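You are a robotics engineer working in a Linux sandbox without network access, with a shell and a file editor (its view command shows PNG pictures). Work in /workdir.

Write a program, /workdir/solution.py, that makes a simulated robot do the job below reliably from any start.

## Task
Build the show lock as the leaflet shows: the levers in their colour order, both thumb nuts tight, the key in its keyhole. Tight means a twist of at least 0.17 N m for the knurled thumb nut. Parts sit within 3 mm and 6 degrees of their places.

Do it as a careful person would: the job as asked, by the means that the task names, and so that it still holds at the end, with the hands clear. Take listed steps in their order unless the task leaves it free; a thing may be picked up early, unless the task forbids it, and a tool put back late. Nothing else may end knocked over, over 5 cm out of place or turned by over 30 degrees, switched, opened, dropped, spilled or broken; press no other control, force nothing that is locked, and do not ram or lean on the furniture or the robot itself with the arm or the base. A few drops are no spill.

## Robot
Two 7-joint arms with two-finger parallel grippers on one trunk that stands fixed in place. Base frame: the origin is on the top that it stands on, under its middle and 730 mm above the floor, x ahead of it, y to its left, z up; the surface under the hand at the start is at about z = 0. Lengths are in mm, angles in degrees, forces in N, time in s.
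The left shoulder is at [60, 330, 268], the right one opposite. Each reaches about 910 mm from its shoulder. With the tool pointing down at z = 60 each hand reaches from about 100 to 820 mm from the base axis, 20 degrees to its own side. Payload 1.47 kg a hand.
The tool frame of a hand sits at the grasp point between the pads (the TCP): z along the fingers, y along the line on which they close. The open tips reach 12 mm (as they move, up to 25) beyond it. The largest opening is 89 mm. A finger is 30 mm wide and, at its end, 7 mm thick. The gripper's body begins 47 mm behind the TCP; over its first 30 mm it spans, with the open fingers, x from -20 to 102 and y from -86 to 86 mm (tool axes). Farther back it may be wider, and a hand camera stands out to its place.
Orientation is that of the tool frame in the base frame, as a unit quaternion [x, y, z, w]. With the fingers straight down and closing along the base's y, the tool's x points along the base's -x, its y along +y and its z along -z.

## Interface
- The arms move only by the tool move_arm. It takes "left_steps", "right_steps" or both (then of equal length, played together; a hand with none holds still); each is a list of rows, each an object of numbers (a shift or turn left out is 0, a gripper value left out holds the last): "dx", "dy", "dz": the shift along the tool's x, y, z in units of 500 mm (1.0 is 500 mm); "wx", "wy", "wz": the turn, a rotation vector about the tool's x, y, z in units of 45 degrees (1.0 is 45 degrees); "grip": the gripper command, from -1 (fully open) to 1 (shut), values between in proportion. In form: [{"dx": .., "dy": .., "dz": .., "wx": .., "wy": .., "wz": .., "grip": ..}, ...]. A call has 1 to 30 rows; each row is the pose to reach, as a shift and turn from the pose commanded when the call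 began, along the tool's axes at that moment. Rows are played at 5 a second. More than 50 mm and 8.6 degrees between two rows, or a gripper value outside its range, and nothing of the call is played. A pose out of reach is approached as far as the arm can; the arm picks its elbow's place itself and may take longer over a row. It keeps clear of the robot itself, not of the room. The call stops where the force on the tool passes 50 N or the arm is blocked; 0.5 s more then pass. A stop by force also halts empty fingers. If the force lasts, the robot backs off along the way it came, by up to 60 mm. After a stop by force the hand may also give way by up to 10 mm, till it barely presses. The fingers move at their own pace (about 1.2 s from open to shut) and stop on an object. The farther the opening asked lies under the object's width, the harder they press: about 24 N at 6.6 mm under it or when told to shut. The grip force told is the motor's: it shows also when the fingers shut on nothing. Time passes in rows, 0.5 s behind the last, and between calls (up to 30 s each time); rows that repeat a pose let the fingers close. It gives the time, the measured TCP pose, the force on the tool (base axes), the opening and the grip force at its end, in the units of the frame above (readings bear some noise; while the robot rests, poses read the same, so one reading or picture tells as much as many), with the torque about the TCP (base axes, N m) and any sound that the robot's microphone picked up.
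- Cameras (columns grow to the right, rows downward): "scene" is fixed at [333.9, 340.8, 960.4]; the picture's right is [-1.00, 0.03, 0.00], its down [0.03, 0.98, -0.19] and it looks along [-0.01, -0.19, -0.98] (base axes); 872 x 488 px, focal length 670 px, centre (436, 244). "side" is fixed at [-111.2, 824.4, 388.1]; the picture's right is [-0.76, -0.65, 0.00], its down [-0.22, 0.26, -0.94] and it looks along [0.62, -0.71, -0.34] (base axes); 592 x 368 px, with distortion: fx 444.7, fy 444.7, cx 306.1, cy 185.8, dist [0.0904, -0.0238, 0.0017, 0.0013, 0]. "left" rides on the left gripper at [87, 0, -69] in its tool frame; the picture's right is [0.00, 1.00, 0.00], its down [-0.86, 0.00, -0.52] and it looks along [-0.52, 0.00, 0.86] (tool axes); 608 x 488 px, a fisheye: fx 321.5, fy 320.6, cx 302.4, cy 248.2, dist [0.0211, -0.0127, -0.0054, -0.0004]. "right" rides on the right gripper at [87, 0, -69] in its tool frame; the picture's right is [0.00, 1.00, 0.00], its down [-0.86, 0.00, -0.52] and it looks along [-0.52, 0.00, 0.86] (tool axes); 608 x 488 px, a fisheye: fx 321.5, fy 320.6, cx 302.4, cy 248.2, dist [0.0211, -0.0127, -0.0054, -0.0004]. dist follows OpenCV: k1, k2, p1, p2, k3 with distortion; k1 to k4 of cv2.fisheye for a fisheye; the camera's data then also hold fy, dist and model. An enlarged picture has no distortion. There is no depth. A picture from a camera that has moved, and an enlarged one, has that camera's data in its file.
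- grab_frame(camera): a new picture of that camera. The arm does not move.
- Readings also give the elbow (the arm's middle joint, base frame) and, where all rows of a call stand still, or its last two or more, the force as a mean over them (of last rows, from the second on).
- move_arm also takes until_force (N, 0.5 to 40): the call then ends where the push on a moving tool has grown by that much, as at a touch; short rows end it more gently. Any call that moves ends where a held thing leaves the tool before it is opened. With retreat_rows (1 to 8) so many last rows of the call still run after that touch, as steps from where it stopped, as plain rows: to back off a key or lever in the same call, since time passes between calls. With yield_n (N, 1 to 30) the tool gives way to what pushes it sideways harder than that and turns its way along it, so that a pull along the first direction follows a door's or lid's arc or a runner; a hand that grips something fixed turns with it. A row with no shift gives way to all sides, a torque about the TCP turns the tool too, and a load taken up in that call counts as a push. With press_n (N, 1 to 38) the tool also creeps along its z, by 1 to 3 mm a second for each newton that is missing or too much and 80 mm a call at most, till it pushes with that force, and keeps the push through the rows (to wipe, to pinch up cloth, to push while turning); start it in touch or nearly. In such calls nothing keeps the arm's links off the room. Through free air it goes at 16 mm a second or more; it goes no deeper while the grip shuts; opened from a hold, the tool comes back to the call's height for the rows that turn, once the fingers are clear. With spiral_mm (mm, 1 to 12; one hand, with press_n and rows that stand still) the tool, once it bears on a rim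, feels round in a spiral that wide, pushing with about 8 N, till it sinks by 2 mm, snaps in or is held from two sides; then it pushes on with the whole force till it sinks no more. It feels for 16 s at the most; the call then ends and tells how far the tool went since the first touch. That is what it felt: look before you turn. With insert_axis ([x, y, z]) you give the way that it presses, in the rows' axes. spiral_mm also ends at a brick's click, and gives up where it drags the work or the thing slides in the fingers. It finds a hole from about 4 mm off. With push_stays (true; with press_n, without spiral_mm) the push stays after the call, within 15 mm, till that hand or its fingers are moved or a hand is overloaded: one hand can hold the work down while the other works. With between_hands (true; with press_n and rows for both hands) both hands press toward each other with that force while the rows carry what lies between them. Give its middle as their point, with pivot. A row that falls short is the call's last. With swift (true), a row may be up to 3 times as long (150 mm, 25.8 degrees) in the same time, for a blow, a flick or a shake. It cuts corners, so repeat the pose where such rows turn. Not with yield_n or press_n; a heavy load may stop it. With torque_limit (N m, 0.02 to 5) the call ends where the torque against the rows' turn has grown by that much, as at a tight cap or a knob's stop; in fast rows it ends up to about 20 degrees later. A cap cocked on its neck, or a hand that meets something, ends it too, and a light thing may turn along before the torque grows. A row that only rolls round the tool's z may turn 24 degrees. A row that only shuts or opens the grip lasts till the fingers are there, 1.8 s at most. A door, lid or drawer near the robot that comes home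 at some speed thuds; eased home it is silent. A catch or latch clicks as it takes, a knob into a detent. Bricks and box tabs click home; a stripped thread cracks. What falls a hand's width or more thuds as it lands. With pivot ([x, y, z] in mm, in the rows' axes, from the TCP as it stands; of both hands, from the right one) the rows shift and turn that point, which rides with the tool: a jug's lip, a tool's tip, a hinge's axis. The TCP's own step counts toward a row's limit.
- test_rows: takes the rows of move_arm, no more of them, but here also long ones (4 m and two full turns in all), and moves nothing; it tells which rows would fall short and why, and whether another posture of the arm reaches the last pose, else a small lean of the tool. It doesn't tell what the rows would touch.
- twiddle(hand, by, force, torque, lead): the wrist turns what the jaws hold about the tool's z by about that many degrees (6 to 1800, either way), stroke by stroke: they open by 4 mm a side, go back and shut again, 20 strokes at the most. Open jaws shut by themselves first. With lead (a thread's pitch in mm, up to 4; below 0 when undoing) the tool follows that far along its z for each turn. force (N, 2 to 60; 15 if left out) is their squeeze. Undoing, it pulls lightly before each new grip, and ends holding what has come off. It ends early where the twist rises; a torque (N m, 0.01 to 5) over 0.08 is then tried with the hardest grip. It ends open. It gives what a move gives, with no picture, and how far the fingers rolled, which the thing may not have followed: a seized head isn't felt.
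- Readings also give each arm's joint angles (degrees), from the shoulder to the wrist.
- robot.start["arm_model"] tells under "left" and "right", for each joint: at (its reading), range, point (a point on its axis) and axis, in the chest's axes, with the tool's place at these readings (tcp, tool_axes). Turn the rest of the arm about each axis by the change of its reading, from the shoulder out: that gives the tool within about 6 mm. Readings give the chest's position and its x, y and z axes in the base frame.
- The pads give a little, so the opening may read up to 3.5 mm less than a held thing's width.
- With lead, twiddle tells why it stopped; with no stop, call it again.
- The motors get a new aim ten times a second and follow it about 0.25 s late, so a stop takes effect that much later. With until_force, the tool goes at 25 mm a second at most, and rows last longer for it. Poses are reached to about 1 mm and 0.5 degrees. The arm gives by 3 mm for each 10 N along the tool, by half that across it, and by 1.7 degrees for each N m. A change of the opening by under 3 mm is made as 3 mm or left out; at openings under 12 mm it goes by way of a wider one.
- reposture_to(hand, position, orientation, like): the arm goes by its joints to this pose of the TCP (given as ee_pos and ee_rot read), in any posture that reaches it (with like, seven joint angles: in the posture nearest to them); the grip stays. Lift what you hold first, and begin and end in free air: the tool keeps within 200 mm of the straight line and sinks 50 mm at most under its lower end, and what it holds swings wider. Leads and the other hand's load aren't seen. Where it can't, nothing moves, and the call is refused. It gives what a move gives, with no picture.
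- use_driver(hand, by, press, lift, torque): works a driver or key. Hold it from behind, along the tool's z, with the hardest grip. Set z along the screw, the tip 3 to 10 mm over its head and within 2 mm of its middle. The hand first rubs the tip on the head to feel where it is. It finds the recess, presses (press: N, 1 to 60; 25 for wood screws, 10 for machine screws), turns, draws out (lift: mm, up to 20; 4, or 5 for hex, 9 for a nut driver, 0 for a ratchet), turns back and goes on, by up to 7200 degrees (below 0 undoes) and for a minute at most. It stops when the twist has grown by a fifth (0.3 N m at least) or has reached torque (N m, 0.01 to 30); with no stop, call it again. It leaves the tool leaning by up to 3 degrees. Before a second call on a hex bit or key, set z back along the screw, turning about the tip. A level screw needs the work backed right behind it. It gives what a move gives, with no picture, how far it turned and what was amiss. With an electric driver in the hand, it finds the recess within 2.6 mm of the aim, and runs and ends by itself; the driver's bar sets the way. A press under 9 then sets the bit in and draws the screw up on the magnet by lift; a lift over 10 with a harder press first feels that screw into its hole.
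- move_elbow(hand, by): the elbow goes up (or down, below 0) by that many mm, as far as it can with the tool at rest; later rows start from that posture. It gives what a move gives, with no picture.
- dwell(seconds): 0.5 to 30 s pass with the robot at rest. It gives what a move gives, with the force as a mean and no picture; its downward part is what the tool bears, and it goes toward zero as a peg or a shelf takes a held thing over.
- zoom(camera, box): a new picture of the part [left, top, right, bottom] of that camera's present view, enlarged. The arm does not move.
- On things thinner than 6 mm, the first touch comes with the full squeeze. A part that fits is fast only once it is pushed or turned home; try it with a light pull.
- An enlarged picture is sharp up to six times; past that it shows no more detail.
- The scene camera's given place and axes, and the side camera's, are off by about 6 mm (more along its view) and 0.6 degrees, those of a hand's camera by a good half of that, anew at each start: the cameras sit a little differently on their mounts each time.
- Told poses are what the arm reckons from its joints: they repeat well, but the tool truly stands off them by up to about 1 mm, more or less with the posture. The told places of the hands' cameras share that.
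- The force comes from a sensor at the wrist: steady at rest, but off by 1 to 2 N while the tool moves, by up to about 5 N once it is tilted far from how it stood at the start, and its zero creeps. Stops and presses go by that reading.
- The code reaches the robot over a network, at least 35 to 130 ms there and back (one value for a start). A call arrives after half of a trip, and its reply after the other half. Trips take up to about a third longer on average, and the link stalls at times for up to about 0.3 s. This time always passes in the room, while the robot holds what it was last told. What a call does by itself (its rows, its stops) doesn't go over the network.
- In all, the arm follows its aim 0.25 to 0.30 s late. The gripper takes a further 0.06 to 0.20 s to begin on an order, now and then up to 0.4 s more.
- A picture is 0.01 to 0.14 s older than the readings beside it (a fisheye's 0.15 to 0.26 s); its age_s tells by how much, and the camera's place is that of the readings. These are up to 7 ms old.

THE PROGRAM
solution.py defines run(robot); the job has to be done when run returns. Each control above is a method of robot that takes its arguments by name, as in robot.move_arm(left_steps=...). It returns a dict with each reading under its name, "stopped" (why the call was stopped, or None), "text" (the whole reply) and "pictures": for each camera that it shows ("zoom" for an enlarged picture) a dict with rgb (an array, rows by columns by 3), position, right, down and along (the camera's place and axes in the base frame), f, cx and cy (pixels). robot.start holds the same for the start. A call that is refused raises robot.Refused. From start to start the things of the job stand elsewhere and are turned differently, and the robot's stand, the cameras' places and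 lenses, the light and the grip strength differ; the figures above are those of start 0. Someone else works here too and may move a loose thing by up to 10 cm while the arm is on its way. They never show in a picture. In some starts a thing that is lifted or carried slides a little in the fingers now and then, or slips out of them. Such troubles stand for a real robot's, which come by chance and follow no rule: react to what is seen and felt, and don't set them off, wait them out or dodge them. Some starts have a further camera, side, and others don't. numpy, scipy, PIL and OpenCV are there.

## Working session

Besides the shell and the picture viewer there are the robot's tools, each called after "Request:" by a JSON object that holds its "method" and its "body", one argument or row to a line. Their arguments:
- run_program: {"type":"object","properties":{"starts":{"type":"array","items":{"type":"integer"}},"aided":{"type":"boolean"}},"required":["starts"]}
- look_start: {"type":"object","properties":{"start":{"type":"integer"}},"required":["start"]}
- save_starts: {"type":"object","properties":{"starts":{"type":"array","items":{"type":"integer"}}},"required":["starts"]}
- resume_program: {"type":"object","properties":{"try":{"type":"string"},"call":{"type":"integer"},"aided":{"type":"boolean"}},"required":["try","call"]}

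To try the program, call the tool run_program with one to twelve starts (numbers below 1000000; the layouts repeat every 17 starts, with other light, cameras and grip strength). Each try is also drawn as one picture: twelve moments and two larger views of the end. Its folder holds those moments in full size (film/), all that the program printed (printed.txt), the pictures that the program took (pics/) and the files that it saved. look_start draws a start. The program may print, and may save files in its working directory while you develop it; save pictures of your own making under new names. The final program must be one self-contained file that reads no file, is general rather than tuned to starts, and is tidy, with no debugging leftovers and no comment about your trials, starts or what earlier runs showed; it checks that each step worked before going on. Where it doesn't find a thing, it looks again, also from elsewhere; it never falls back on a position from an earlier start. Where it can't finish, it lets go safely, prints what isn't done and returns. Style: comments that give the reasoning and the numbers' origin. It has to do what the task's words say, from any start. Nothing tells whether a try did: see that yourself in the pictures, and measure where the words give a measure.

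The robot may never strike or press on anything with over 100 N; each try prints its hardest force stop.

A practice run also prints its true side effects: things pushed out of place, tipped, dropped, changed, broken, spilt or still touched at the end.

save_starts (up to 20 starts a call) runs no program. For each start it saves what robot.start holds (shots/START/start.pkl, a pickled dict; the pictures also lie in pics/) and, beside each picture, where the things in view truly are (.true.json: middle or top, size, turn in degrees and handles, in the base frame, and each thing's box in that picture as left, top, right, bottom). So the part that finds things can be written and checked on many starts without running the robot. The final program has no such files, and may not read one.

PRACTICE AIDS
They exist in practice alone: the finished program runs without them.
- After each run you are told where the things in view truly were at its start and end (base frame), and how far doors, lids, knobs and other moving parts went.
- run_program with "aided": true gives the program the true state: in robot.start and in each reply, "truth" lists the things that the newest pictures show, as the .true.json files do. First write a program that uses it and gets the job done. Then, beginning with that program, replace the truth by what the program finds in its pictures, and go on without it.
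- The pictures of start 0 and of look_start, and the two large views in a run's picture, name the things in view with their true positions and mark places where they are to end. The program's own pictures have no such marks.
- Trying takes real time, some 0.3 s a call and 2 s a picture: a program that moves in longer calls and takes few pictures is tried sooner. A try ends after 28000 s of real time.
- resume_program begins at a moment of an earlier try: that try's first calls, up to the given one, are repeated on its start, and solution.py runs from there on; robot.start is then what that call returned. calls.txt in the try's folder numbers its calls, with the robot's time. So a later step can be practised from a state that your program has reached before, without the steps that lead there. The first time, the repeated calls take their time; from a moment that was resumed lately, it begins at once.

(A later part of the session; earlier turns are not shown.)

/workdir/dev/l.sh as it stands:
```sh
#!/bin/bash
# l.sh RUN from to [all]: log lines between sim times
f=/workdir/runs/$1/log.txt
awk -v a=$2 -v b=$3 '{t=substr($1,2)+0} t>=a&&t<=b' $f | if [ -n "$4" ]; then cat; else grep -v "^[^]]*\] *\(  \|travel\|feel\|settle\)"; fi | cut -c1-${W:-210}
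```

```bash
cd /workdir; W=170 dev/l.sh 023_start81 1400 1710 all | grep -v "test:\|travel\|fit CASE\|fit BLOCK\|reposture" | cut -c1-190 | head -90
```

```text
[1402s c663] feel left -0.14 off [-0.15  0.49 -0.14  0.12 -0.08  0.08] F [-0.3, 0.2, -0.3]
[1404s c665]   fit KEY 0.96 (239.9,143.4,54.4 y-179.2 l0.2)
[1404s c665] look_at_held key change [-0.06  0.05  0.31  0.    0.16 -0.  ] gap 4.0
[1404s c666] settle [-0.21  0.49 -0.04 -0.04 -0.04  0.05]
[1408s c667]    move_arm {'until_force': 4} | stopped in row 18 (left hand): TOUCH line, as far along as the tool got [239.5, 144.4, 105.8] F [0.0, 0.3, 0.1] M [-0.01, -0
[1408s c667] feel left 2.67 off [ 0.08 -0.59  2.67 -0.   -0.   -0.  ] F [0.0, 0.3, 0.1]
[1410s c668]    move_arm {'until_force': 4} | stopped in row 3 (left hand): TOUCH line, as far along as the tool got [239.6, 144.4, 105.8] F [0.0, 0.4, 0.2] M [0.0, 0.0, 
[1410s c668] feel left 2.67 off [-0.03  0.11  2.66 -0.   -0.   -0.  ] F [0.0, 0.4, 0.2]
[1415s c673]   fit KEY 0.87 (239.8,143.2,23.0 y-178.3 l4.9)
[1420s c678]   fit KEY 0.80 (242.7,143.8,22.4 y-179.4 l6.0)
[1420s c678] inspect >>> key [3.2 6. ] [-3.6  0.4 -0.3  4.9  3.4 -0.3]
[1420s c678] install TROUBLE the key is not to be seen in its place
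[1420s c678] PRINT Another attempt is needed: the key is not to be seen in its place.
[1423s c679] recover done
[1428s c683]   fit KEY 0.28 (490.2,299.7,6.5 y-114.2 l2.3)
[1434s c687]   fit KEY 0.07 (490.3,297.7,6.6 y-110.4 l4.6)
[1442s c691]   fit KEY 0.33 (487.6,293.5,6.8 y-111.3 l3.6)
[1448s c697]   fit KEY 0.85 (238.9,145.0,18.7 y-179.0 l4.2)
[1448s c698] fallen? key [227. 160.  46.] True 0.68 (235.8,212.4,61.1 y-179.1 l74.1)
[1448s c699] fallen? key [240. 144.  61.] True 0.58 (229.5,138.8,61.2 y43.7 l100.6)
[1458s c703]   fit KEYw 0.84 (239.6,144.4,23.1 y1.1 l4.2)
[1458s c703]   fit KEYw 0.30 (238.1,146.3,-1.5 y1.5 l0.3)
[1458s c704] confirm key True (239.6,144.4,23.1 y1.1 l4.2)
[1458s c704] find key (239.6,144.4,23.1 y1.1 l4.2)
[1458s c706] plan === key (239.6,144.4,23.1 y1.1 l4.2) left cost 2.3 gap 14.0 pick [-45. 253. 105. 136.  -1.  -4.  -0.] place [-46. 258. 105. -43.]
[1472s c711]   fit KEY 0.84 (239.6,143.3,23.0 y1.5 l4.2)
[1478s c714] feel left -0.21 off [-0.55  0.37 -0.21 -0.08  0.13 -0.06] F [0.0, 0.3, 0.0]
[1480s c716] settle [ 0.15  0.38  0.02 -0.08  0.13 -0.06]
[1482s c718]   fit KEY 0.99 (239.2,143.3,23.0 y1.5 l4.2)
[1482s c718] look_at_held key change [-0.03 -0.21 -0.01  0.16 -0.01 -0.  ] gap 4.0
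[1496s c723]   fit KEY 0.93 (238.5,144.7,98.8 y-179.3 l0.6)
[1496s c723] look_at_held key change [ 0.17  0.12  0.57 -0.17 -0.51  0.  ] gap 4.0
[1500s c726] feel left -0.21 off [-0.13 -0.01 -0.21 -0.08  0.12 -0.02] F [-0.5, 0.5, -0.5]
[1501s c728]   fit KEY 0.87 (239.9,143.5,54.9 y-179.3 l0.2)
[1501s c728] look_at_held key change [-0.07 -0.06 -0.04 -0.05  0.22 -0.  ] gap 4.0
[1501s c729] settle [-0.37  0.18  0.2  -0.23  0.25 -0.05]
[1503s c730]    move_arm {'until_force': 4} | stopped in row 5 (left hand): TOUCH line, as far along as the tool got [239.6, 143.5, 131.7] F [-0.1, 0.3, 0.0] M [0.0, 0.0,
[1503s c730] feel left 27.91 off [-0.28  0.06 27.91  0.    0.    0.  ] F [-0.1, 0.3, 0.0]
[1504s c731]    move_arm {'until_force': 4} | stopped in row 4 (left hand): TOUCH line, as far along as the tool got [239.8, 143.8, 128.7] F [-0.2, 0.7, 0.6] M [-0.03, 0.
[1504s c731] feel left 24.91 off [ 0.23  0.27 24.91  0.16  0.    0.  ] F [-0.2, 0.7, 0.6]
[1506s c732]    move_arm {'until_force': 4} | stopped in row 2 (left hand): TOUCH line, as far along as the tool got [239.8, 143.8, 128.7] F [-0.2, 0.3, 0.4] M [-0.02, 0.
[1506s c732] feel left 24.91 off [-0.07  0.07 24.91  0.   -0.    0.  ] F [-0.2, 0.3, 0.4]
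[1508s c735]   fit KEY 0.88 (239.5,144.0,54.7 y-179.3 l0.1)
[1508s c735] look_at_held key change [-0.04  0.04 -0.06 -0.23  0.11 -0.  ] gap 4.0
[1508s c736] settle [-0.    0.17 -0.05 -0.01  0.15 -0.05]
[1511s c737]    move_arm {'until_force': 4} | stopped in row 7 (left hand): TOUCH line, as far along as the tool got [239.9, 143.9, 129.0] F [-0.3, 0.5, 0.6] M [-0.02, -0
[1511s c737] feel left 25.25 off [-0.27  0.27 25.25  0.16  0.    0.  ] F [-0.3, 0.5, 0.6]
[1512s c738]    move_arm {'until_force': 4} | stopped in row 2 (left hand): TOUCH line, as far along as the tool got [239.9, 143.9, 129.0] F [-0.3, 0.3, 0.6] M [-0.02, 0.
[1512s c738] feel left 25.25 off [-0.07  0.07 25.25  0.   -0.    0.  ] F [-0.3, 0.3, 0.6]
[1515s c741]   fit KEY 0.87 (239.5,144.1,54.6 y-179.3 l0.2)
[1515s c741] look_at_held key change [ 0.01 -0.17  0.08  0.05 -0.04 -0.  ] gap 4.0
[1516s c743] settle [-0.21  0.31 -0.45 -0.01  0.17 -0.07]
[1518s c744]    move_arm {'until_force': 4} | stopped in row 5 (left hand): TOUCH line, as far along as the tool got [240.2, 142.3, 132.9] F [-0.3, 0.4, 0.4] M [-0.02, -0
[1518s c744] feel left 29.16 off [-0.69  0.38 29.15  0.16  0.    0.  ] F [-0.3, 0.4, 0.4]
[1519s c745]    move_arm {'until_force': 4} | stopped in row 3 (left hand): TOUCH line, as far along as the tool got [240.5, 142.1, 132.9] F [-0.2, 0.3, 0.5] M [-0.03, 0.
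[1519s c745] feel left 29.16 off [-0.29  0.38 29.16  0.   -0.    0.  ] F [-0.2, 0.3, 0.5]
[1522s c748]   fit KEY 0.87 (240.1,142.5,54.3 y-179.3 l0.3)
[1522s c748] look_at_held key change [ 0.05 -0.16  0.08  0.08 -0.16 -0.  ] gap 4.0
[1524s c750] settle [-0.27 -0.08  0.46  0.16  0.13 -0.01]
[1526s c751]    move_arm {'until_force': 4} | stopped in row 7 (left hand): TOUCH line, as far along as the tool got [239.9, 145.6, 128.5] F [0.0, 0.3, 0.6] M [-0.04, 0.0
[1526s c751] feel left 24.76 off [ 0.22  0.57 24.76  0.   -0.    0.  ] F [0.0, 0.3, 0.6]
[1527s c752]    move_arm {'until_force': 4} | stopped in row 3 (left hand): TOUCH line, as far along as the tool got [239.4, 145.9, 128.6] F [-0.1, 0.3, 0.7] M [-0.04, 0.
[1527s c752] feel left 24.86 off [ 0.23 -0.43 24.86  0.   -0.    0.  ] F [-0.1, 0.3, 0.7]
[1530s c755]   fit KEY 0.93 (239.5,145.8,54.6 y-179.3 l0.2)
[1530s c755] look_at_held key change [ 0.   -0.16  0.07  0.27 -0.01  0.  ] gap 4.0
[1532s c757] settle [-0.16  0.12 -0.33 -0.11  0.19 -0.22]
[1534s c758]    move_arm {'until_force': 4} | stopped in row 7 (left hand): TOUCH line, as far along as the tool got [238.4, 144.1, 128.7] F [-0.1, 0.5, 0.6] M [-0.03, 0.
[1534s c758] feel left 24.87 off [-0.07  0.14 24.87 -0.16 -0.   -0.  ] F [-0.1, 0.5, 0.6]
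[1535s c759]    move_arm {'until_force': 4} | stopped in row 3 (left hand): TOUCH line, as far along as the tool got [238.6, 144.0, 128.7] F [-0.1, 0.5, 0.4] M [-0.02, 0.
[1535s c759] feel left 24.87 off [-0.17  0.27 24.87  0.16  0.    0.  ] F [-0.1, 0.5, 0.4]
[1538s c762]   fit KEY 0.88 (238.2,144.6,54.4 y-179.3 l0.2)
[1538s c762] look_at_held key change [ 0.03  0.03  0.17 -0.2  -0.09 -0.  ] gap 4.0
[1541s c765] settle [-0.19  0.14  0.13  0.1   0.26  0.32]
[1543s c766]    move_arm {'until_force': 4} | stopped in row 7 (left hand): TOUCH line, as far along as the tool got [240.3, 144.2, 128.9] F [-0.5, 0.4, 0.5] M [0.01, 0.0
[1543s c766] feel left 24.94 off [ 0.07 -0.09 24.94 -0.08  0.08 -0.  ] F [-0.5, 0.4, 0.5]
[1544s c767]    move_arm {'until_force': 4} | stopped in row 2 (left hand): TOUCH line, as far along as the tool got [240.3, 144.2, 128.9] F [-0.3, 0.5, 0.4] M [-0.02, 0.
[1544s c767] feel left 24.94 off [-0.07  0.07 24.94  0.08 -0.08  0.  ] F [-0.3, 0.5, 0.4]
[1546s c768] install TROUBLE the key does not go in
[1546s c768] PRINT Another attempt is needed: the key does not go in.
[1549s c771] free_place (279.8,203.8,9.1 y179.8 l69.6)(279.8,201.4,11.1 y179.8 l88.5)
[1562s c774] feel left -0.47 off [ 0.51 -0.09  0.05 -0.11 -0.19  0.02] F [-0.1, 0.3, -0.4]
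[1566s c776] recover done
[1581s c781] plan === key (279.8,201.4,11.1 y179.8 l88.5) NONE
[1581s c783] plan_drag === key (279.8,201.4,11.1 y179.8 l88.5) to (276.0,186.9,11.1 y179.8 l88.5) right cost 1.0 (280.0,245.3,49.4 y60.0 l180.0)
[1598s c788]   fit KEYw 0.33 (272.7,193.3,11.1 y178.1 l88.5)
[1603s c792]   fit KEY 0.05 (489.1,297.9,6.7 y-113.3 l2.5)
[1608s c796]   fit KEY 0.29 (487.7,294.4,6.7 y-110.8 l3.5)
[1615s c800]   fit KEY 0.20 (488.6,297.4,6.5 y-114.3 l3.7)
[1620s c806] fallen? key [262. 261.  46.] True 0.85 (271.5,196.1,5.0 y163.1 l92.6)
[1629s c811]   fit KEYw 0.79 (271.9,196.4,-0.8 y-128.8 l86.8)
```

```bash
cd /workdir; W=170 dev/l.sh 023_start75 1440 2090 | cut -c1-190 | head -90
```

```text
[1445s c707] inspect >>> nut [0.2 0.1] [  0.1  -0.   -0.1   0.1   0.  -20. ]
[1453s c717] find key (437.3,387.3,6.3 y-115.3 l2.0)
[1472s c726] plan === key (437.3,387.3,6.3 y-115.3 l2.0) left cost 4.7 gap 14.0 pick [  9. 379.  88. -34.  -0.   2.   0.] place [ -51.  254.  105. -119.]
[1487s c736] look_at_held key change [-0.1   0.1   0.01 -0.03  0.01 -0.  ] gap 3.9
[1500s c741] look_at_held key change [-0.31  0.21  0.35 -0.01  0.95  0.  ] gap 3.9
[1504s c746] look_at_held key change [1.54 0.01 7.04 0.15 4.64 0.05] gap 3.9
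[1512s c753] look_at_held key change [ 0.12  0.17 -0.03 -0.1  -0.4   0.63] gap 3.9
[1520s c761] look_at_held key change [-0.21 -0.19  0.03 -0.07  0.61  0.26] gap 3.9
[1527s c768] look_at_held key change [ 0.22 -0.53  0.24  0.03 -0.7   0.03] gap 3.9
[1535s c776] look_at_held key change [-0.34  0.01 -0.43 -0.08  0.99  0.17] gap 3.9
[1542s c784] look_at_held key change [-0.11  0.2  -0.17 -0.5   0.31  0.24] gap 3.9
[1552s c792] install TROUBLE the key does not go in
[1552s c792] PRINT Another attempt is needed: the key does not go in.
[1556s c795] free_place (279.6,182.5,10.0 y179.0 l76.3)(279.4,181.4,11.1 y179.2 l88.5)
[1575s c801] recover done
[1590s c806] plan === key (279.4,181.4,11.1 y179.2 l88.5) NONE
[1590s c808] plan_drag === key (279.4,181.4,11.1 y179.2 l88.5) to (279.4,166.4,11.1 y179.2 l88.5) right cost 1.0 (280.1,225.3,49.4 y60.0 l180.0)
[1628s c845] fallen? key [280. 258.  46.] True 0.75 (256.7,175.9,3.6 y-175.4 l90.9)
[1635s c850] confirm key True (256.6,176.0,3.0 y173.9 l90.0)
[1635s c850] find key (256.6,176.0,3.0 y173.9 l90.0)
[1656s c859] plan === key (256.6,176.0,3.0 y173.9 l90.0) left cost 24.4 gap 35.8 pick [-21. 221.  29. -69.  -7.  55.   4.] place [-54. 277.  99. -26.]
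[1682s c875] look_at_held key change [ 0.19  0.49  0.01  0.22  0.1  -0.31] gap 26.0
[1691s c877] PRINT Another attempt is needed: the part has slipped out of the fingers.
[1694s c879] recover done
[1718s c898] fallen? key [250. 196.  46.] True 0.88 (246.1,236.8,5.6 y47.7 l92.1)
[1718s c899] fallen? key [185. 147.  46.] True 0.57 (170.1,108.0,49.2 y-6.4 l93.2)
[1728s c904] confirm key True (246.6,236.8,3.0 y-120.9 l89.3)
[1728s c904] find key (246.6,236.8,3.0 y-120.9 l89.3)
[1728s c905] plan === key (246.6,236.8,3.0 y-120.9 l89.3) NONE
[1728s c907] plan_drag === key (246.6,236.8,3.0 y-120.9 l89.3) to (275.6,229.1,3.0 y-120.9 l89.3) left cost 4.0 (264.2,186.1,31.4 y-30.0 l180.0)
[1778s c935] fallen? key [190. 145.  46.] True 0.57 (173.8,108.2,53.9 y-28.7 l94.1)
[1778s c936] fallen? key [143. 161.  46.] True 0.59 (171.7,108.1,50.5 y-93.3 l92.0)
[1807s c949] confirm key False None
[1831s c961] confirm key False None
[1838s c966] fallen? key [196. 143.  46.] True 0.52 (178.0,110.0,48.9 y-174.1 l87.3)
[1838s c966] fallen? key [196. 143.  46.] False 0.56 (160.4,108.8,40.6 y-33.7 l74.8)
[1838s c967] fallen? key [145. 138.  46.] True 0.55 (217.9,164.0,43.4 y44.7 l85.9)
[1838s c968] fallen? key [283. 191.  23.] True 0.88 (274.6,228.7,4.6 y169.5 l93.2)
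[1878s c973] confirm key True (274.0,228.5,0.2 y-12.5 l87.9)
[1878s c973] find key (274.0,228.5,0.2 y-12.5 l87.9)
[1878s c975] plan === key (274.0,228.5,0.2 y-12.5 l87.9) left cost 23.7 gap 35.8 pick [-37. 285.  30. 144.  -6.  43.   2.] place [-54. 278.  94. -26.]
[1902s c985] fall_short TROUBLE the left arm has fallen short of its goal
[1902s c985] PRINT Another attempt is needed: the left arm has fallen short of its goal.
[1908s c987] recover done
[1914s c992] plan === key (274.7,229.4,0.3 y-12.5 l87.9) left cost 29.7 gap 35.8 pick [-36. 280.  31. -39.   5. -33.   2.] place [-54. 279.  89. 154.]
[1936s c1005] look_at_held key change [-0.07  0.6  -0.07  0.1  -0.79  0.34] gap 26.0
[1952s c1010] look_at_held key change [-1.93 -0.4   4.51  0.27 -2.54  0.32] gap 26.0
[1959s c1015] look_at_held key change [ 0.04 -0.19 -0.12  0.51 -0.13  0.99] gap 26.0
[1977s c1028] inspect >>> key [3.7 4.2] [-0.9 -0.7 -0.2  4.1 -0.3  0.9]
[1977s c1028] install TROUBLE the key is not to be seen in its place
[1977s c1028] PRINT Another attempt is needed: the key is not to be seen in its place.
[1978s c1029] recover done
[2001s c1048] fallen? key [219. 132.  61.] True 0.61 (234.8,145.8,52.3 y153.2 l95.9)
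[2009s c1053] confirm key True (223.2,133.1,23.4 y100.6 l1.1)
[2009s c1053] find key (223.2,133.1,23.4 y100.6 l1.1)
[2009s c1055] plan === key (223.2,133.1,23.4 y100.6 l1.1) left cost 1.5 gap 14.0 pick [-50. 257. 105.  61.   1.  -0.   0.] place [-51. 253. 105.  61.]
[2027s c1065] look_at_held key change [ 0.05 -0.15  0.   -0.29  0.01 -0.  ] gap 3.9
[2033s c1069] look_at_held key change [ 3.32  0.03  4.38 -0.01 -9.22 -0.  ] gap 3.9
[2039s c1074] look_at_held key change [-0.03 -0.12 -0.28  0.03  0.09  0.  ] gap 3.9
[2049s c1083] look_at_held key change [ 0.07  0.13 -0.41  0.39 -0.21  0.12] gap 3.9
[2059s c1092] look_at_held key change [-0.09 -0.21 -0.13 -0.35  0.28 -0.12] gap 3.9
[2068s c1101] look_at_held key change [-0.01 -0.03 -0.19  0.43  0.02  0.12] gap 3.9
[2081s c1110] inspect >>> key [1.  1.4] [-1.7  0.3  0.   0.5  1.   0.8]
[2081s c1110] PRINT The lock is built.
[2083s c1111] recover done
```

```bash
cd /workdir; W=170 dev/l.sh 023_start75 1485 1553 all | grep -v "test:\|travel\|fit BLOCK\|reposture\|move_arm" | cut -c1-150 | head -48; ls runs/023_start75/o07[45]*
```

```text
[1486s c734] settle [-0.23  0.19  0.5   0.09 -0.13  0.16]
[1487s c736]   fit KEY 0.99 (437.2,387.6,6.4 y-115.1 l2.0)
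[1487s c736] look_at_held key change [-0.1   0.1   0.01 -0.03  0.01 -0.  ] gap 3.9
[1500s c741]   fit KEY 0.72 (217.3,132.3,99.3 y99.9 l0.7)
[1500s c741] look_at_held key change [-0.31  0.21  0.35 -0.01  0.95  0.  ] gap 3.9
[1500s c742]   fit CASE 0.90 (190.8,125.0,0.0 y99.9 l0.0)
[1503s c744] feel left -0.19 off [ 0.42  0.06 -0.18 -0.   -0.15  0.01] F [-0.1, 0.7, 0.2]
[1504s c746]   fit KEY 0.64 (216.8,131.5,54.2 y99.9 l1.0)
[1504s c746]   fit KEY 0.99 (209.7,130.1,47.7 y99.9 l4.8)
[1504s c746] look_at_held key change [1.54 0.01 7.04 0.15 4.64 0.05] gap 3.9
[1504s c747]   fit CASE 0.99 (190.9,125.1,0.0 y99.9 l0.0)
[1508s c748] settle [ 0.17  0.36  0.05 -0.21 -0.05 -0.03]
[1509s c749] feel left 32.16 off [ 2.99  0.27 32.02 -0.11 -0.01  0.01] F [0.4, 0.5, 0.8]
[1510s c750] feel left 32.16 off [ 2.85 -0.12 32.04  0.11  0.01 -0.01] F [0.4, 0.7, 1.2]
[1512s c753]   fit KEY 0.93 (217.8,131.8,54.6 y99.3 l0.3)
[1512s c753] look_at_held key change [ 0.12  0.17 -0.03 -0.1  -0.4   0.63] gap 3.9
[1512s c754]   fit CASE 0.93 (191.2,125.3,0.0 y100.0 l0.0)
[1515s c756] settle [ 0.48 -0.04 -0.37 -0.07  0.32  0.23]
[1516s c757] feel left 32.18 off [ 3.48  0.84 31.99  0.01 -0.    0.11] F [0.1, 0.7, 0.6]
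[1518s c758] feel left 32.18 off [ 2.86 -0.1  32.05  0.   -0.    0.  ] F [0.3, 1.0, 1.1]
[1520s c761]   fit KEY 0.89 (218.2,131.2,54.5 y100.1 l0.3)
[1520s c761] look_at_held key change [-0.21 -0.19  0.03 -0.07  0.61  0.26] gap 3.9
[1520s c762]   fit CASE 0.99 (191.3,124.9,0.0 y100.0 l0.0)
[1522s c763] settle [ 0.07  0.22 -0.11  0.   -0.26 -0.02]
[1523s c764] feel left 32.00 off [ 2.51  0.04 31.9   0.01 -0.    0.11] F [0.4, 0.5, 0.7]
[1524s c765] feel left 32.00 off [ 2.98  0.23 31.86 -0.01  0.   -0.11] F [0.1, 0.5, 0.6]
[1527s c768]   fit KEY 0.92 (218.0,131.2,54.0 y100.0 l0.4)
[1527s c768] look_at_held key change [ 0.22 -0.53  0.24  0.03 -0.7   0.03] gap 3.9
[1527s c769]   fit CASE 0.92 (191.3,124.8,0.0 y100.0 l0.0)
[1530s c771] settle [ 0.11 -0.59  0.15 -0.34  0.06 -0.04]
[1531s c772] feel left 31.74 off [ 3.28  1.32 31.57 -0.   -0.   -0.  ] F [0.4, 0.6, 0.9]
[1532s c773] feel left 31.74 off [ 2.84  0.42 31.61 -0.   -0.   -0.  ] F [0.5, 1.0, 1.2]
[1535s c776]   fit KEY 0.91 (218.2,131.4,55.3 y99.7 l0.9)
[1535s c776] look_at_held key change [-0.34  0.01 -0.43 -0.08  0.99  0.17] gap 3.9
[1535s c777]   fit CASE 0.99 (191.4,125.1,0.1 y100.0 l0.0)
[1538s c779] settle [-0.12 -0.01  0.07  0.09  0.14 -0.25]
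[1539s c780] feel left 32.95 off [ 3.76  0.77 32.74 -0.   -0.    0.  ] F [-0.5, 1.0, 0.8]
[1540s c781] feel left 32.95 off [ 3.56  0.22 32.76 -0.   -0.    0.  ] F [-0.2, 1.0, 1.1]
[1542s c784]   fit KEY 0.77 (218.2,133.9,55.1 y99.6 l0.7)
[1542s c784] look_at_held key change [-0.11  0.2  -0.17 -0.5   0.31  0.24] gap 3.9
[1542s c785]   fit CASE 0.96 (191.4,125.0,0.0 y99.9 l0.0)
[1548s c789] settle [-0.01 -0.51 -0.35 -0.05 -0.24  0.17]
[1549s c790] feel left 32.35 off [ 3.42  0.82 32.16 -0.    0.   -0.  ] F [0.2, 1.2, 1.3]
[1551s c791] feel left 32.35 off [ 3.3   0.39 32.18 -0.    0.   -0.  ] F [0.4, 1.0, 0.8]
[1552s c792] install TROUBLE the key does not go in
[1552s c792] PRINT Another attempt is needed: the key does not go in.
runs/023_start75/o0741_KEY.jpg
runs/023_start75/o0742_CASE.jpg
runs/023_start75/o0746_KEY.jpg
runs/023_start75/o0747_CASE.jpg
runs/023_start75/o0753_KEY.jpg
runs/023_start75/o0754_CASE.jpg
```

```bash
cd /workdir; W=170 dev/l.sh 023_start76 1300 4480 | grep -v "look_at_held\|fallen?\|recover done\|install TROUBLE" | cut -c1-170 | head -70
```

```text
[1333s c611] inspect >>> key [2.7 3.8] [ 0.7 -0.1 -0.3  3.7 -0.1  1. ]
[1333s c611] PRINT Another attempt is needed: the key is not to be seen in its place.
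[1371s c638] confirm key True (245.2,129.7,23.3 y90.4 l2.0)
[1371s c638] find key (245.2,129.7,23.3 y90.4 l2.0)
[1371s c640] plan === key (245.2,129.7,23.3 y90.4 l2.0) left cost 1.7 gap 14.0 pick [ -48.  272.  105. -132.   -1.   -2.   -0.] place [-47. 275. 105.  47.]
[1466s c704] PRINT Another attempt is needed: the key does not go in.
[1469s c707] free_place (300.2,244.0,9.0 y-179.6 l68.8)(300.3,241.4,11.1 y-179.6 l88.5)
[1505s c718] plan === key (300.3,241.4,11.1 y-179.6 l88.5) NONE
[1505s c720] plan_drag === key (300.3,241.4,11.1 y-179.6 l88.5) to (287.3,233.9,11.1 y-179.6 l88.5) right cost 1.9 (300.0,285.3,49.4 y60.0 l180.0)
[1679s c770] confirm key False None
[1703s c782] confirm key False None
[1812s c805] confirm key False None
[1847s c821] confirm key False None
[1942s c842] confirm key False None
[1969s c854] confirm key False None
[1994s c866] confirm key False None
[2078s c891] confirm key False None
[2128s c901] confirm key False None
[2153s c914] confirm key True (301.3,241.9,2.9 y-0.9 l79.9)
[2153s c914] find key (301.3,241.9,2.9 y-0.9 l79.9)
[2166s c918] plan === key (301.3,241.9,2.9 y-0.9 l79.9) NONE
[2166s c920] plan_drag === key (301.3,241.9,2.9 y-0.9 l79.9) to (316.3,241.9,2.9 y-0.9 l79.9) right cost 1.9 (301.5,284.8,50.9 y60.0 l180.0)
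[2314s c958] confirm key True (300.5,241.8,3.0 y-0.6 l81.2)
[2314s c958] find key (300.5,241.8,3.0 y-0.6 l81.2)
[2314s c959] plan === key (300.5,241.8,3.0 y-0.6 l81.2) NONE
[2314s c961] plan_drag === key (300.5,241.8,3.0 y-0.6 l81.2) to (313.5,249.3,3.0 y-0.6 l81.2) right cost 1.9 (300.9,284.9,49.3 y60.0 l180.0)
[2371s c994] confirm key True (291.0,240.6,4.6 y168.2 l91.6)
[2371s c994] find key (291.0,240.6,4.6 y168.2 l91.6)
[2392s c1003] plan === key (291.0,240.6,4.6 y168.2 l91.6) left cost 24.5 gap 35.8 pick [ -5. 216.  30. -78.   5.  46.  -2.] place [-51. 296.  94. -39.]
[2481s c1065] inspect >>> key [5.1 1.9] [-0.2 -5.7 -0.6 -1.1 -1.4 -0.7]
[2481s c1065] PRINT Another attempt is needed: the key is not to be seen in its place.
[2517s c1091] confirm key True (241.8,128.9,23.0 y89.1 l2.3)
[2517s c1091] find key (241.8,128.9,23.0 y89.1 l2.3)
[2517s c1093] plan === key (241.8,128.9,23.0 y89.1 l2.3) left cost 5.7 gap 14.0 pick [ -47.  272.  105. -134.    1.    2.   -0.] place [-47. 276. 105.  47.]
[2598s c1155] PRINT Another attempt is needed: the key does not go in.
[2601s c1160] free_place (420.2,266.6,7.7 y-179.7 l59.7)(420.2,261.4,11.1 y-179.7 l88.5)
[2636s c1171] plan === key (420.2,261.4,11.1 y-179.7 l88.5) NONE
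[2646s c1179] plan_drag === key (420.2,261.4,11.1 y-179.7 l88.5) to (420.2,276.4,11.1 y-179.7 l88.5) left cost 4.8 (420.0,305.3,49.4 y-60.0 l180.0)
[2685s c1205] confirm key False None
[2762s c1217] confirm key True (419.2,254.7,3.0 y-0.0 l81.2)
[2762s c1217] find key (419.2,254.7,3.0 y-0.0 l81.2)
[2776s c1221] plan === key (419.2,254.7,3.0 y-0.0 l81.2) NONE
[2786s c1229] plan_drag === key (419.2,254.7,3.0 y-0.0 l81.2) to (419.2,269.7,3.0 y-0.0 l81.2) left cost 4.9 (419.2,297.8,49.3 y-90.0 l180.0)
[2896s c1275] confirm key False None
[2970s c1295] confirm key False None
[3001s c1308] confirm key False None
[3144s c1333] confirm key False None
[3223s c1357] confirm key False None
[3251s c1370] confirm key False None
[3278s c1383] confirm key False None
[3383s c1409] confirm key True (418.8,255.2,3.0 y-0.5 l81.2)
[3383s c1409] find key (418.8,255.2,3.0 y-0.5 l81.2)
[3396s c1413] plan === key (418.8,255.2,3.0 y-0.5 l81.2) NONE
[3406s c1421] plan_drag === key (418.8,255.2,3.0 y-0.5 l81.2) to (418.8,270.2,3.0 y-0.5 l81.2) left cost 4.9 (419.2,298.3,49.3 y90.0 l180.0)
[3507s c1465] confirm key False None
[3609s c1485] confirm key False None
[3637s c1498] confirm key False None
[3706s c1516] confirm key False None
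[3802s c1535] confirm key False None
[3871s c1554] confirm key False None
[3895s c1566] confirm key False None
[4003s c1593] confirm key False None
[4049s c1604] confirm key True (415.6,251.7,3.0 y-3.2 l81.2)
[4049s c1604] find key (415.6,251.7,3.0 y-3.2 l81.2)
[4066s c1609] plan === key (415.6,251.7,3.0 y-3.2 l81.2) NONE
[4076s c1617] plan_drag === key (415.6,251.7,3.0 y-3.2 l81.2) to (415.6,266.7,3.0 y-3.2 l81.2) left cost 5.5 (420.5,301.2,50.4 y-60.0 l180.0)
[4186s c1664] confirm key True (415.5,247.0,3.0 y-3.0 l81.2)
[4186s c1664] find key (415.5,247.0,3.0 y-3.0 l81.2)
[4198s c1668] plan === key (415.5,247.0,3.0 y-3.0 l81.2) NONE
[4208s c1676] plan_drag === key (415.5,247.0,3.0 y-3.0 l81.2) to (415.5,262.0,3.0 y-3.0 l81.2) left cost 5.9 (417.8,290.0,49.3 y60.0 l180.0)
```

```bash
cd /workdir; cat dev/om.py; python3 dev/om.py 023_start75 400 3 741 746 753 761 776 784; echo ok
```

```text
# usage: om.py RUN size cols call1 call2 ... -> /tmp/k.png (overlays by call number)
import sys,glob; from PIL import Image
run,size,cols=sys.argv[1],int(sys.argv[2]),int(sys.argv[3])
fs=[sorted(glob.glob(f'/workdir/runs/{run}/o{int(c):04d}_*.jpg'))[-1] for c in sys.argv[4:]]
W=Image.new('RGB',(size*cols,size*((len(fs)+cols-1)//cols)))
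for i,f in enumerate(fs):
    im=Image.open(f); im=im.resize((size,int(size*im.height/im.width)),Image.LANCZOS); W.paste(im,(size*(i%cols),size*(i//cols)))
W.save('/tmp/k.png')
ok
```

View /tmp/k.png

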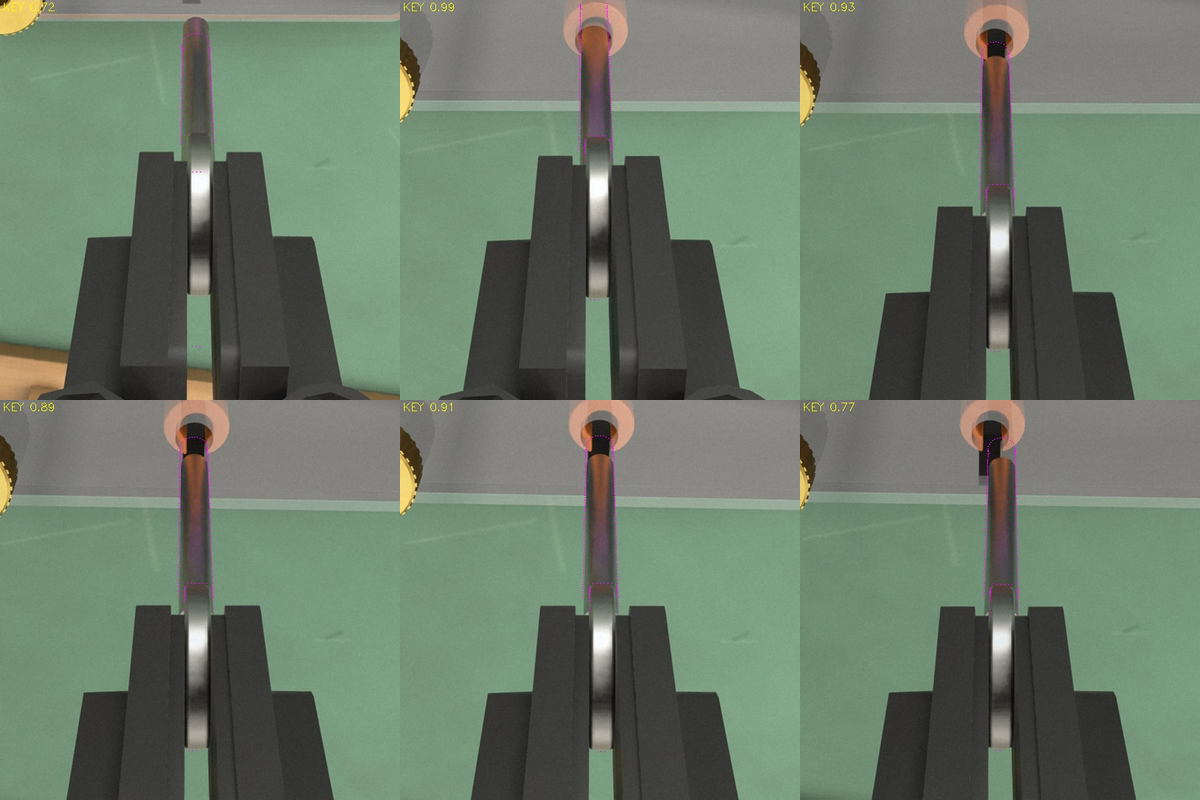

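```bash
cd /workdir; W=170 dev/l.sh 023_start80 1920 3600 | grep -v "look_at_held\|fallen?\|recover done\|install TROUBLE\|confirm key True" | cut -c1-170 | head -64
```

```text
[1928s c1006] PRINT Another attempt is needed: the key does not go in.
[1931s c1009] free_place (400.2,184.2,8.9 y-179.8 l67.7)(400.2,181.4,11.1 y-179.7 l88.5)
[1962s c1019] plan === key (400.2,181.4,11.1 y-179.7 l88.5) NONE
[1962s c1021] plan_drag === key (400.2,181.4,11.1 y-179.7 l88.5) to (413.2,173.9,11.1 y-179.7 l88.5) right cost 1.1 (400.0,225.3,49.4 y60.0 l180.0)
[2034s c1059] confirm key False None
[2118s c1072] confirm key False None
[2145s c1085] confirm key False None
[2205s c1103] confirm key False None
[2310s c1129] confirm key False None
[2319s c1134] find key (277.8,137.4,28.8 y114.6 l88.7)
[2338s c1142] plan === key (277.8,137.4,28.8 y114.6 l88.7) NONE
[2338s c1142] plan_drag === key (277.8,137.4,28.8 y114.6 l88.7) to (202.8,7.5,28.8 y114.6 l88.7) NONE
[2338s c1142] plan_drag === key (277.8,137.4,28.8 y114.6 l88.7) to (227.8,50.8,28.8 y114.6 l88.7) NONE
[2338s c1142] plan_drag === key (277.8,137.4,28.8 y114.6 l88.7) to (239.0,-7.5,28.8 y114.6 l88.7) NONE
[2338s c1142] plan_drag === key (277.8,137.4,28.8 y114.6 l88.7) to (277.8,37.4,28.8 y114.6 l88.7) NONE
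[2338s c1142] plan_drag === key (277.8,137.4,28.8 y114.6 l88.7) to (252.0,40.8,28.8 y114.6 l88.7) NONE
[2338s c1142] plan_drag === key (277.8,137.4,28.8 y114.6 l88.7) to (277.8,-12.6,28.8 y114.6 l88.7) NONE
[2338s c1142] PRINT Another attempt is needed: no arm can get at the key.
[2394s c1176] confirm key False None
[2411s c1186] find key (400.0,174.8,3.0 y-0.0 l81.2)
[2424s c1190] plan === key (400.0,174.8,3.0 y-0.0 l81.2) NONE
[2424s c1192] plan_drag === key (400.0,174.8,3.0 y-0.0 l81.2) to (389.4,185.4,3.0 y-0.0 l81.2) right cost 1.0 (400.0,217.9,49.3 y60.0 l180.0)
[2493s c1232] find key (392.8,175.8,3.8 y169.1 l90.9)
[2493s c1234] plan === key (392.8,175.8,3.8 y169.1 l90.9) right cost 8.3 gap 35.8 pick [ 61. 658.  26.  43.  -0.   0.  -0.] RELAY w25.8
[2515s c1248] free_place (126.2,-158.7,3.4 y110.7 l90.5)(126.2,-158.7,3.0 y118.9 l90.0)
[2532s c1255] plan === key (126.2,-158.7,3.0 y118.9 l90.0) right cost 29.8 gap 35.8 pick [ 58. 244.  30. 146.   6.  45.  -2.] place [ 70. 559.  94. 105.]
[2578s c1281] fall_short TROUBLE the right arm has fallen short of its goal
[2578s c1281] PRINT Another attempt is needed: the right arm has fallen short of its goal.
[2582s c1284] free_place (161.5,113.9,3.0 y147.3 l89.1)(161.5,113.9,3.0 y28.7 l90.0)
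[2607s c1295] plan === key (161.5,113.9,3.0 y28.7 l90.0) right cost 4.5 gap 35.8 pick [ 71. 409.  26.  48.   0.   0.   0.] RELAY w25.8
[2628s c1309] PRINT Another attempt is needed: the part has slipped out of the fingers.
[2671s c1339] find key (161.4,112.1,3.0 y31.3 l90.0)
[2671s c1341] plan === key (161.4,112.1,3.0 y31.3 l90.0) right cost 4.8 gap 35.8 pick [  71.  410.   26. -129.   -0.    0.    0.] RELAY w25.8
[2703s c1357] free_place (181.0,6.3,3.0 y154.5 l89.7)(181.0,6.3,3.0 y150.6 l90.0)
[2723s c1365] plan === key (181.0,6.3,3.0 y150.6 l90.0) right cost 4.4 gap 35.8 pick [ 69. 421.  26.  -8.  -0.   0.  -0.] RELAY w25.8
[2743s c1379] free_place (180.2,-53.2,3.0 y150.4 l89.9)(180.2,-53.2,3.0 y149.2 l90.0)
[2757s c1386] plan === key (180.2,-53.2,3.0 y149.2 l90.0) right cost 4.4 gap 35.8 pick [ 65. 366.  26.  -6.  -0.   0.   0.] RELAY w25.8
[2778s c1401] free_place (241.1,-73.7,3.0 y153.7 l89.8)(241.1,-73.7,3.0 y150.6 l90.0)
[2792s c1408] plan === key (241.1,-73.7,3.0 y150.6 l90.0) right cost 4.4 gap 35.8 pick [ 56. 378.  26.   5.   0.  -0.   0.] RELAY w25.8
[2811s c1422] free_place (180.7,-113.5,3.0 y152.1 l89.8)(180.7,-113.5,3.0 y150.0 l90.0)
[2825s c1429] plan === key (180.7,-113.5,3.0 y150.0 l90.0) right cost 4.4 gap 35.8 pick [ 61. 313.  26.  -1.  -0.   0.   0.] RELAY w25.8
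[2845s c1444] free_place (226.6,-139.4,3.2 y118.9 l90.1)(226.6,-139.4,3.0 y120.1 l90.0)
[2860s c1451] plan === key (226.6,-139.4,3.0 y120.1 l90.0) right cost 4.4 gap 35.8 pick [ 45. 315.  26. -15.  -0.   0.   0.] RELAY w25.8
[2880s c1465] free_place (200.2,-178.6,3.1 y-177.7 l89.8)(200.2,-178.6,3.0 y-179.7 l90.0)
[2896s c1472] plan === key (200.2,-178.6,3.0 y-179.7 l90.0) right cost 4.5 gap 35.8 pick [ 57. 257.  26.  33.  -0.  -0.  -0.] RELAY w25.8
[2917s c1487] free_place (178.9,-133.7,3.0 y-147.2 l89.7)(178.9,-133.7,3.0 y-150.7 l90.0)
[2932s c1494] plan === key (178.9,-133.7,3.0 y-150.7 l90.0) right cost 4.5 gap 35.8 pick [ 71. 267.  26.  48.  -0.   0.  -0.] RELAY w25.8
[2952s c1508] free_place (178.2,-74.1,3.0 y-147.2 l89.7)(178.2,-74.1,3.0 y-151.8 l90.0)
[2968s c1515] plan === key (178.2,-74.1,3.0 y-151.8 l90.0) right cost 4.5 gap 35.8 pick [ 74. 325.  26.  44.   0.   0.   0.] RELAY w25.8
[2993s c1533] free_place (121.4,-19.7,3.0 y90.8 l89.9)(121.4,-19.7,3.0 y89.5 l90.0)
[3013s c1541] plan === key (121.4,-19.7,3.0 y89.5 l90.0) right cost 4.6 gap 35.8 pick [ 68. 335.  26. -68.  -0.  -0.  -0.] RELAY w25.8
[3032s c1555] free_place (219.9,-33.1,3.2 y-150.8 l90.1)(219.9,-33.1,3.0 y-149.0 l90.0)
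[3052s c1563] plan === key (219.9,-33.1,3.0 y-149.0 l90.0) right cost 4.5 gap 35.8 pick [ 70. 374.  26.  51.   0.  -0.  -0.] RELAY w25.8
[3072s c1577] free_place (161.4,41.4,3.1 y89.6 l89.9)(161.4,41.4,3.0 y87.9 l90.0)
[3092s c1585] plan === key (161.4,41.4,3.0 y87.9 l90.0) right cost 4.6 gap 35.8 pick [ 66. 405.  26. -68.  -0.   0.  -0.] RELAY w25.8
[3113s c1600] free_place (259.3,6.5,3.0 y-149.8 l90.0)(259.3,6.5,3.0 y-150.0 l90.0)
[3133s c1608] plan === key (259.3,6.5,3.0 y-150.0 l90.0) right cost 4.5 gap 35.8 pick [ 67. 427.  26.  53.  -0.  -0.   0.] RELAY w25.8
[3156s c1625] free_place (326.0,21.6,3.1 y121.2 l89.8)(326.0,21.6,3.0 y118.5 l90.0)
[3174s c1632] plan === key (326.0,21.6,3.0 y118.5 l90.0) right cost 4.4 gap 35.8 pick [ 50. 500.  26. -21.   0.   0.   0.] RELAY w25.8
[3194s c1647] PRINT Another attempt is needed: the part has slipped out of the fingers.
[3235s c1675] find key (327.8,18.8,3.0 y142.4 l88.2)
[3243s c1680] plan === key (327.8,18.8,3.0 y142.4 l88.2) right cost 6.4 gap 35.8 pick [ 50. 501.  26. 163.  -0.  -0.   0.] RELAY w25.8
[3270s c1696] free_place (380.1,118.6,3.0 y32.5 l86.6)(380.1,118.6,3.0 y-0.1 l90.0)
[3290s c1704] plan === key (380.1,118.6,3.0 y-0.1 l90.0) right cost 4.5 gap 35.8 pick [ 50. 500.  26.  40.   0.  -0.   0.] RELAY w25.8
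```

```bash
cd /workdir; sed -n '/^def find_edges/,$p' src/30_vision.py
```

```text
def find_edges(view, points, tangents, reach):
    """Looks across each expected edge, reach mm to either side, for the real one.

    Returns the picture's normals (in mm per pixel) and how far off each edge is (mm, or nan).
    """
    uv = view.project(points)
    along = unit(view.project(points + 0.1 * tangents) - uv)
    across = along[:, ::-1] * [1, -1]
    mm = np.linalg.norm(points - view.eye, axis=1, keepdims=True) / view.picture["f"]
    span = max(reach / np.median(mm), 2.5)
    offsets = np.arange(-int(span) - 2, int(span) + 3)
    line = uv[:, None] + offsets[:, None] * across[:, None]
    profile = sum(view.colours(line + k * along[:, None]) for k in (-2, 0, 2)) / 3
    slope = np.linalg.norm(profile[:, 2:] - profile[:, :-2], axis=2) / 2
    left, middle, right = slope[:, :-2], slope[:, 1:-1], slope[:, 2:]
    # 2.5 grey levels a pixel stand clear of the grain; nearness counts for more than strength.
    peaks = (middle >= left) & (middle > right) & (middle > 2.5) & view.heeds(line[:, 2:-2])
    merit = peaks * np.sqrt(middle) * np.exp(-(offsets[2:-2] / span) ** 2)
    k = merit.argmax(1)
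    a, b, c = (s[np.arange(len(k)), k] for s in (left, middle, right))
    offset = offsets[2:-2][k] + (a - c) / np.minimum(2 * (a - 2 * b + c), -1e-6)
    return across * mm, np.where(peaks.any(1), offset * mm[:, 0], np.nan)


Fit = namedtuple("Fit", "pose score")


def fit(shape, T, views, freedom, reach=2.5, others=(), axes=None):
    """Moves the shape from pose T until its edges lie on those of the pictures.

    freedom is how far (mm, degrees) it may plausibly be from T, along and about axes, which
    ride on the shape and are level unless given. Rounded edges make a thing look some 0.15 mm
    fatter or thinner with the light; that is fitted too, lest it be taken for a change of
    distance. The score is the share of the visible edge that is found within 0.3 mm or 1.3 pixels.
    """
    axes = inv(T) @ pose(*apply(T, shape.centre)) if axes is None else axes
    start, stiffness, fat = T @ axes, np.diag(1 / np.square([*freedom, 0.15])), 0.0
    nudges = [axes @ step(0.01 * e) @ inv(axes) for e in np.eye(6)]

    def compare(view, seen):
        local, outward = shape.points[seen] + fat * shape.outward[seen], shape.outward[seen]
        points = apply(T, local)
        normals, miss = find_edges(view, points, shape.tangents[seen] @ T[:3, :3].T, span)
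        nudged = np.array([apply(T @ d, local) for d in nudges] + [apply(T, local + 0.01 * outward)])
        return normals, miss, 100 * ((view.project(nudged) - view.project(points)) * normals).sum(2).T

    for n, span in enumerate(np.r_[np.geomspace(reach, 0.5, 7), 0.5, 0.5]):
        if n % 4 == 0:
            showing = [view.shows(shape, T, others) for view in views]
            if min(seen.sum() for seen in showing) < 20:
                return Fit(T, 0.0)
        normals, miss, J = map(np.concatenate, zip(*map(compare, views, showing)))
        found, move = np.isfinite(miss), np.zeros(7)
        J, miss, strayed = J[found], miss[found], np.r_[between(start, T @ axes), fat]
        for _ in range(4):
            # Neighbouring points err alike, so each counts as a measurement good to 0.4 mm.
            weight = 1 / (1 + ((miss - J @ move) / (0.35 * span)) ** 2) ** 2 / 0.4 ** 2
            move = np.linalg.solve((J.T * weight) @ J + stiffness,
                                   (J.T * weight) @ miss - stiffness @ strayed)
        T, fat = T @ axes @ step(move[:6]) @ inv(axes), np.clip(fat + move[6], -0.3, 0.3)
    limit = np.maximum(0.3, 1.3 * np.linalg.norm(normals[found], axis=1))
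    found[found] = np.abs(miss - J @ move) < limit
    # The short edges across a long thing count for as much as all those along it.
    normals = unit(normals)
    weight = (normals @ inv(normals.T @ normals / len(normals) + 0.05 * np.eye(2)) * normals).sum(1)
    return Fit(T, np.average(found, weights=weight))


def best_fit(shape, starts, *arguments, **options):
    return max((fit(shape, T, *arguments, **options) for T in starts), key=lambda f: f.score)


def plan_grid(x, y, z, half_x, half_y, cell):
    gx, gy = np.meshgrid(np.arange(-half_x, half_x, cell), np.arange(-half_y, half_y, cell))
    return np.stack([gx + x, gy + y, np.full_like(gx, z)], -1)


def search(shape, view, poses, spread, best=5):
    """Slides each of the poses (all about one spot) up to spread mm in x and y over the picture.

    The picture is flattened onto the plane of the shape's edges, where a shift of the shape is
    a shift of its image. Edge directions are compared as doubled angles, so that it does not
    matter which side is the brighter. Returns the best few distinct poses.
    """
    cell = np.clip(shape.radius / 70, 0.3, 1.0)
    spot = np.median(apply(poses[0], shape.points), axis=0)
    spot[:2] = apply(poses[0], shape.centre)[:2]

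    def flatten(points):
        rays = points - view.eye
        return (view.eye + rays * ((spot[2] - view.eye[2]) / rays[:, 2:]) - spot) @ [1, 1j, 0]

    drawings = []
    for T in poses:
        seen = shape.shows(apply(inv(T), view.eye))
        at = flatten(apply(T, shape.points[seen]))
        along = flatten(apply(T, shape.points[seen] + 0.1 * shape.tangents[seen])) - at
        drawings.append((at, -along ** 2 / np.abs(along) / np.abs(along).sum()))
    half = max(np.abs(at).max() for at, _ in drawings) + 2
    uv = view.project(plan_grid(*spot, half + spread, half + spread, cell))
    flat = cv2.GaussianBlur(view.colours(uv), (0, 0), 0.8)
    g = cv2.Sobel(flat, cv2.CV_32F, 1, 0) / 8 + 1j * cv2.Sobel(flat, cv2.CV_32F, 0, 1) / 8
    edges = (g ** 2).sum(2) / ((np.abs(g) ** 2).sum(2) + 4.0 ** 2) * (view.covers(uv) & view.heeds(uv))
    edges = cv2.GaussianBlur(np.dstack([edges.real, edges.imag]).astype(np.float32), (0, 0), 1.2)
    results = []
    for T, (at, weight) in zip(poses, drawings):
        template = np.zeros((int(2 * half / cell),) * 2 + (2,), np.float32)
        rows, columns = np.round((np.array([at.imag, at.real]) + half) / cell).astype(int)
        np.add.at(template, (rows, columns), np.c_[weight.real, weight.imag])
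        _, value, _, (dx, dy) = cv2.minMaxLoc(cv2.matchTemplate(edges, template, cv2.TM_CCORR))
        results.append((value, pose(dx * cell - spread, dy * cell - spread) @ T))
    chosen = []
    for _, T in sorted(results, key=lambda r: -r[0]):
        if len(chosen) < best and all(np.abs(between(T, U)).max() > 5 for U in chosen):
            chosen.append(T)
    return chosen
```

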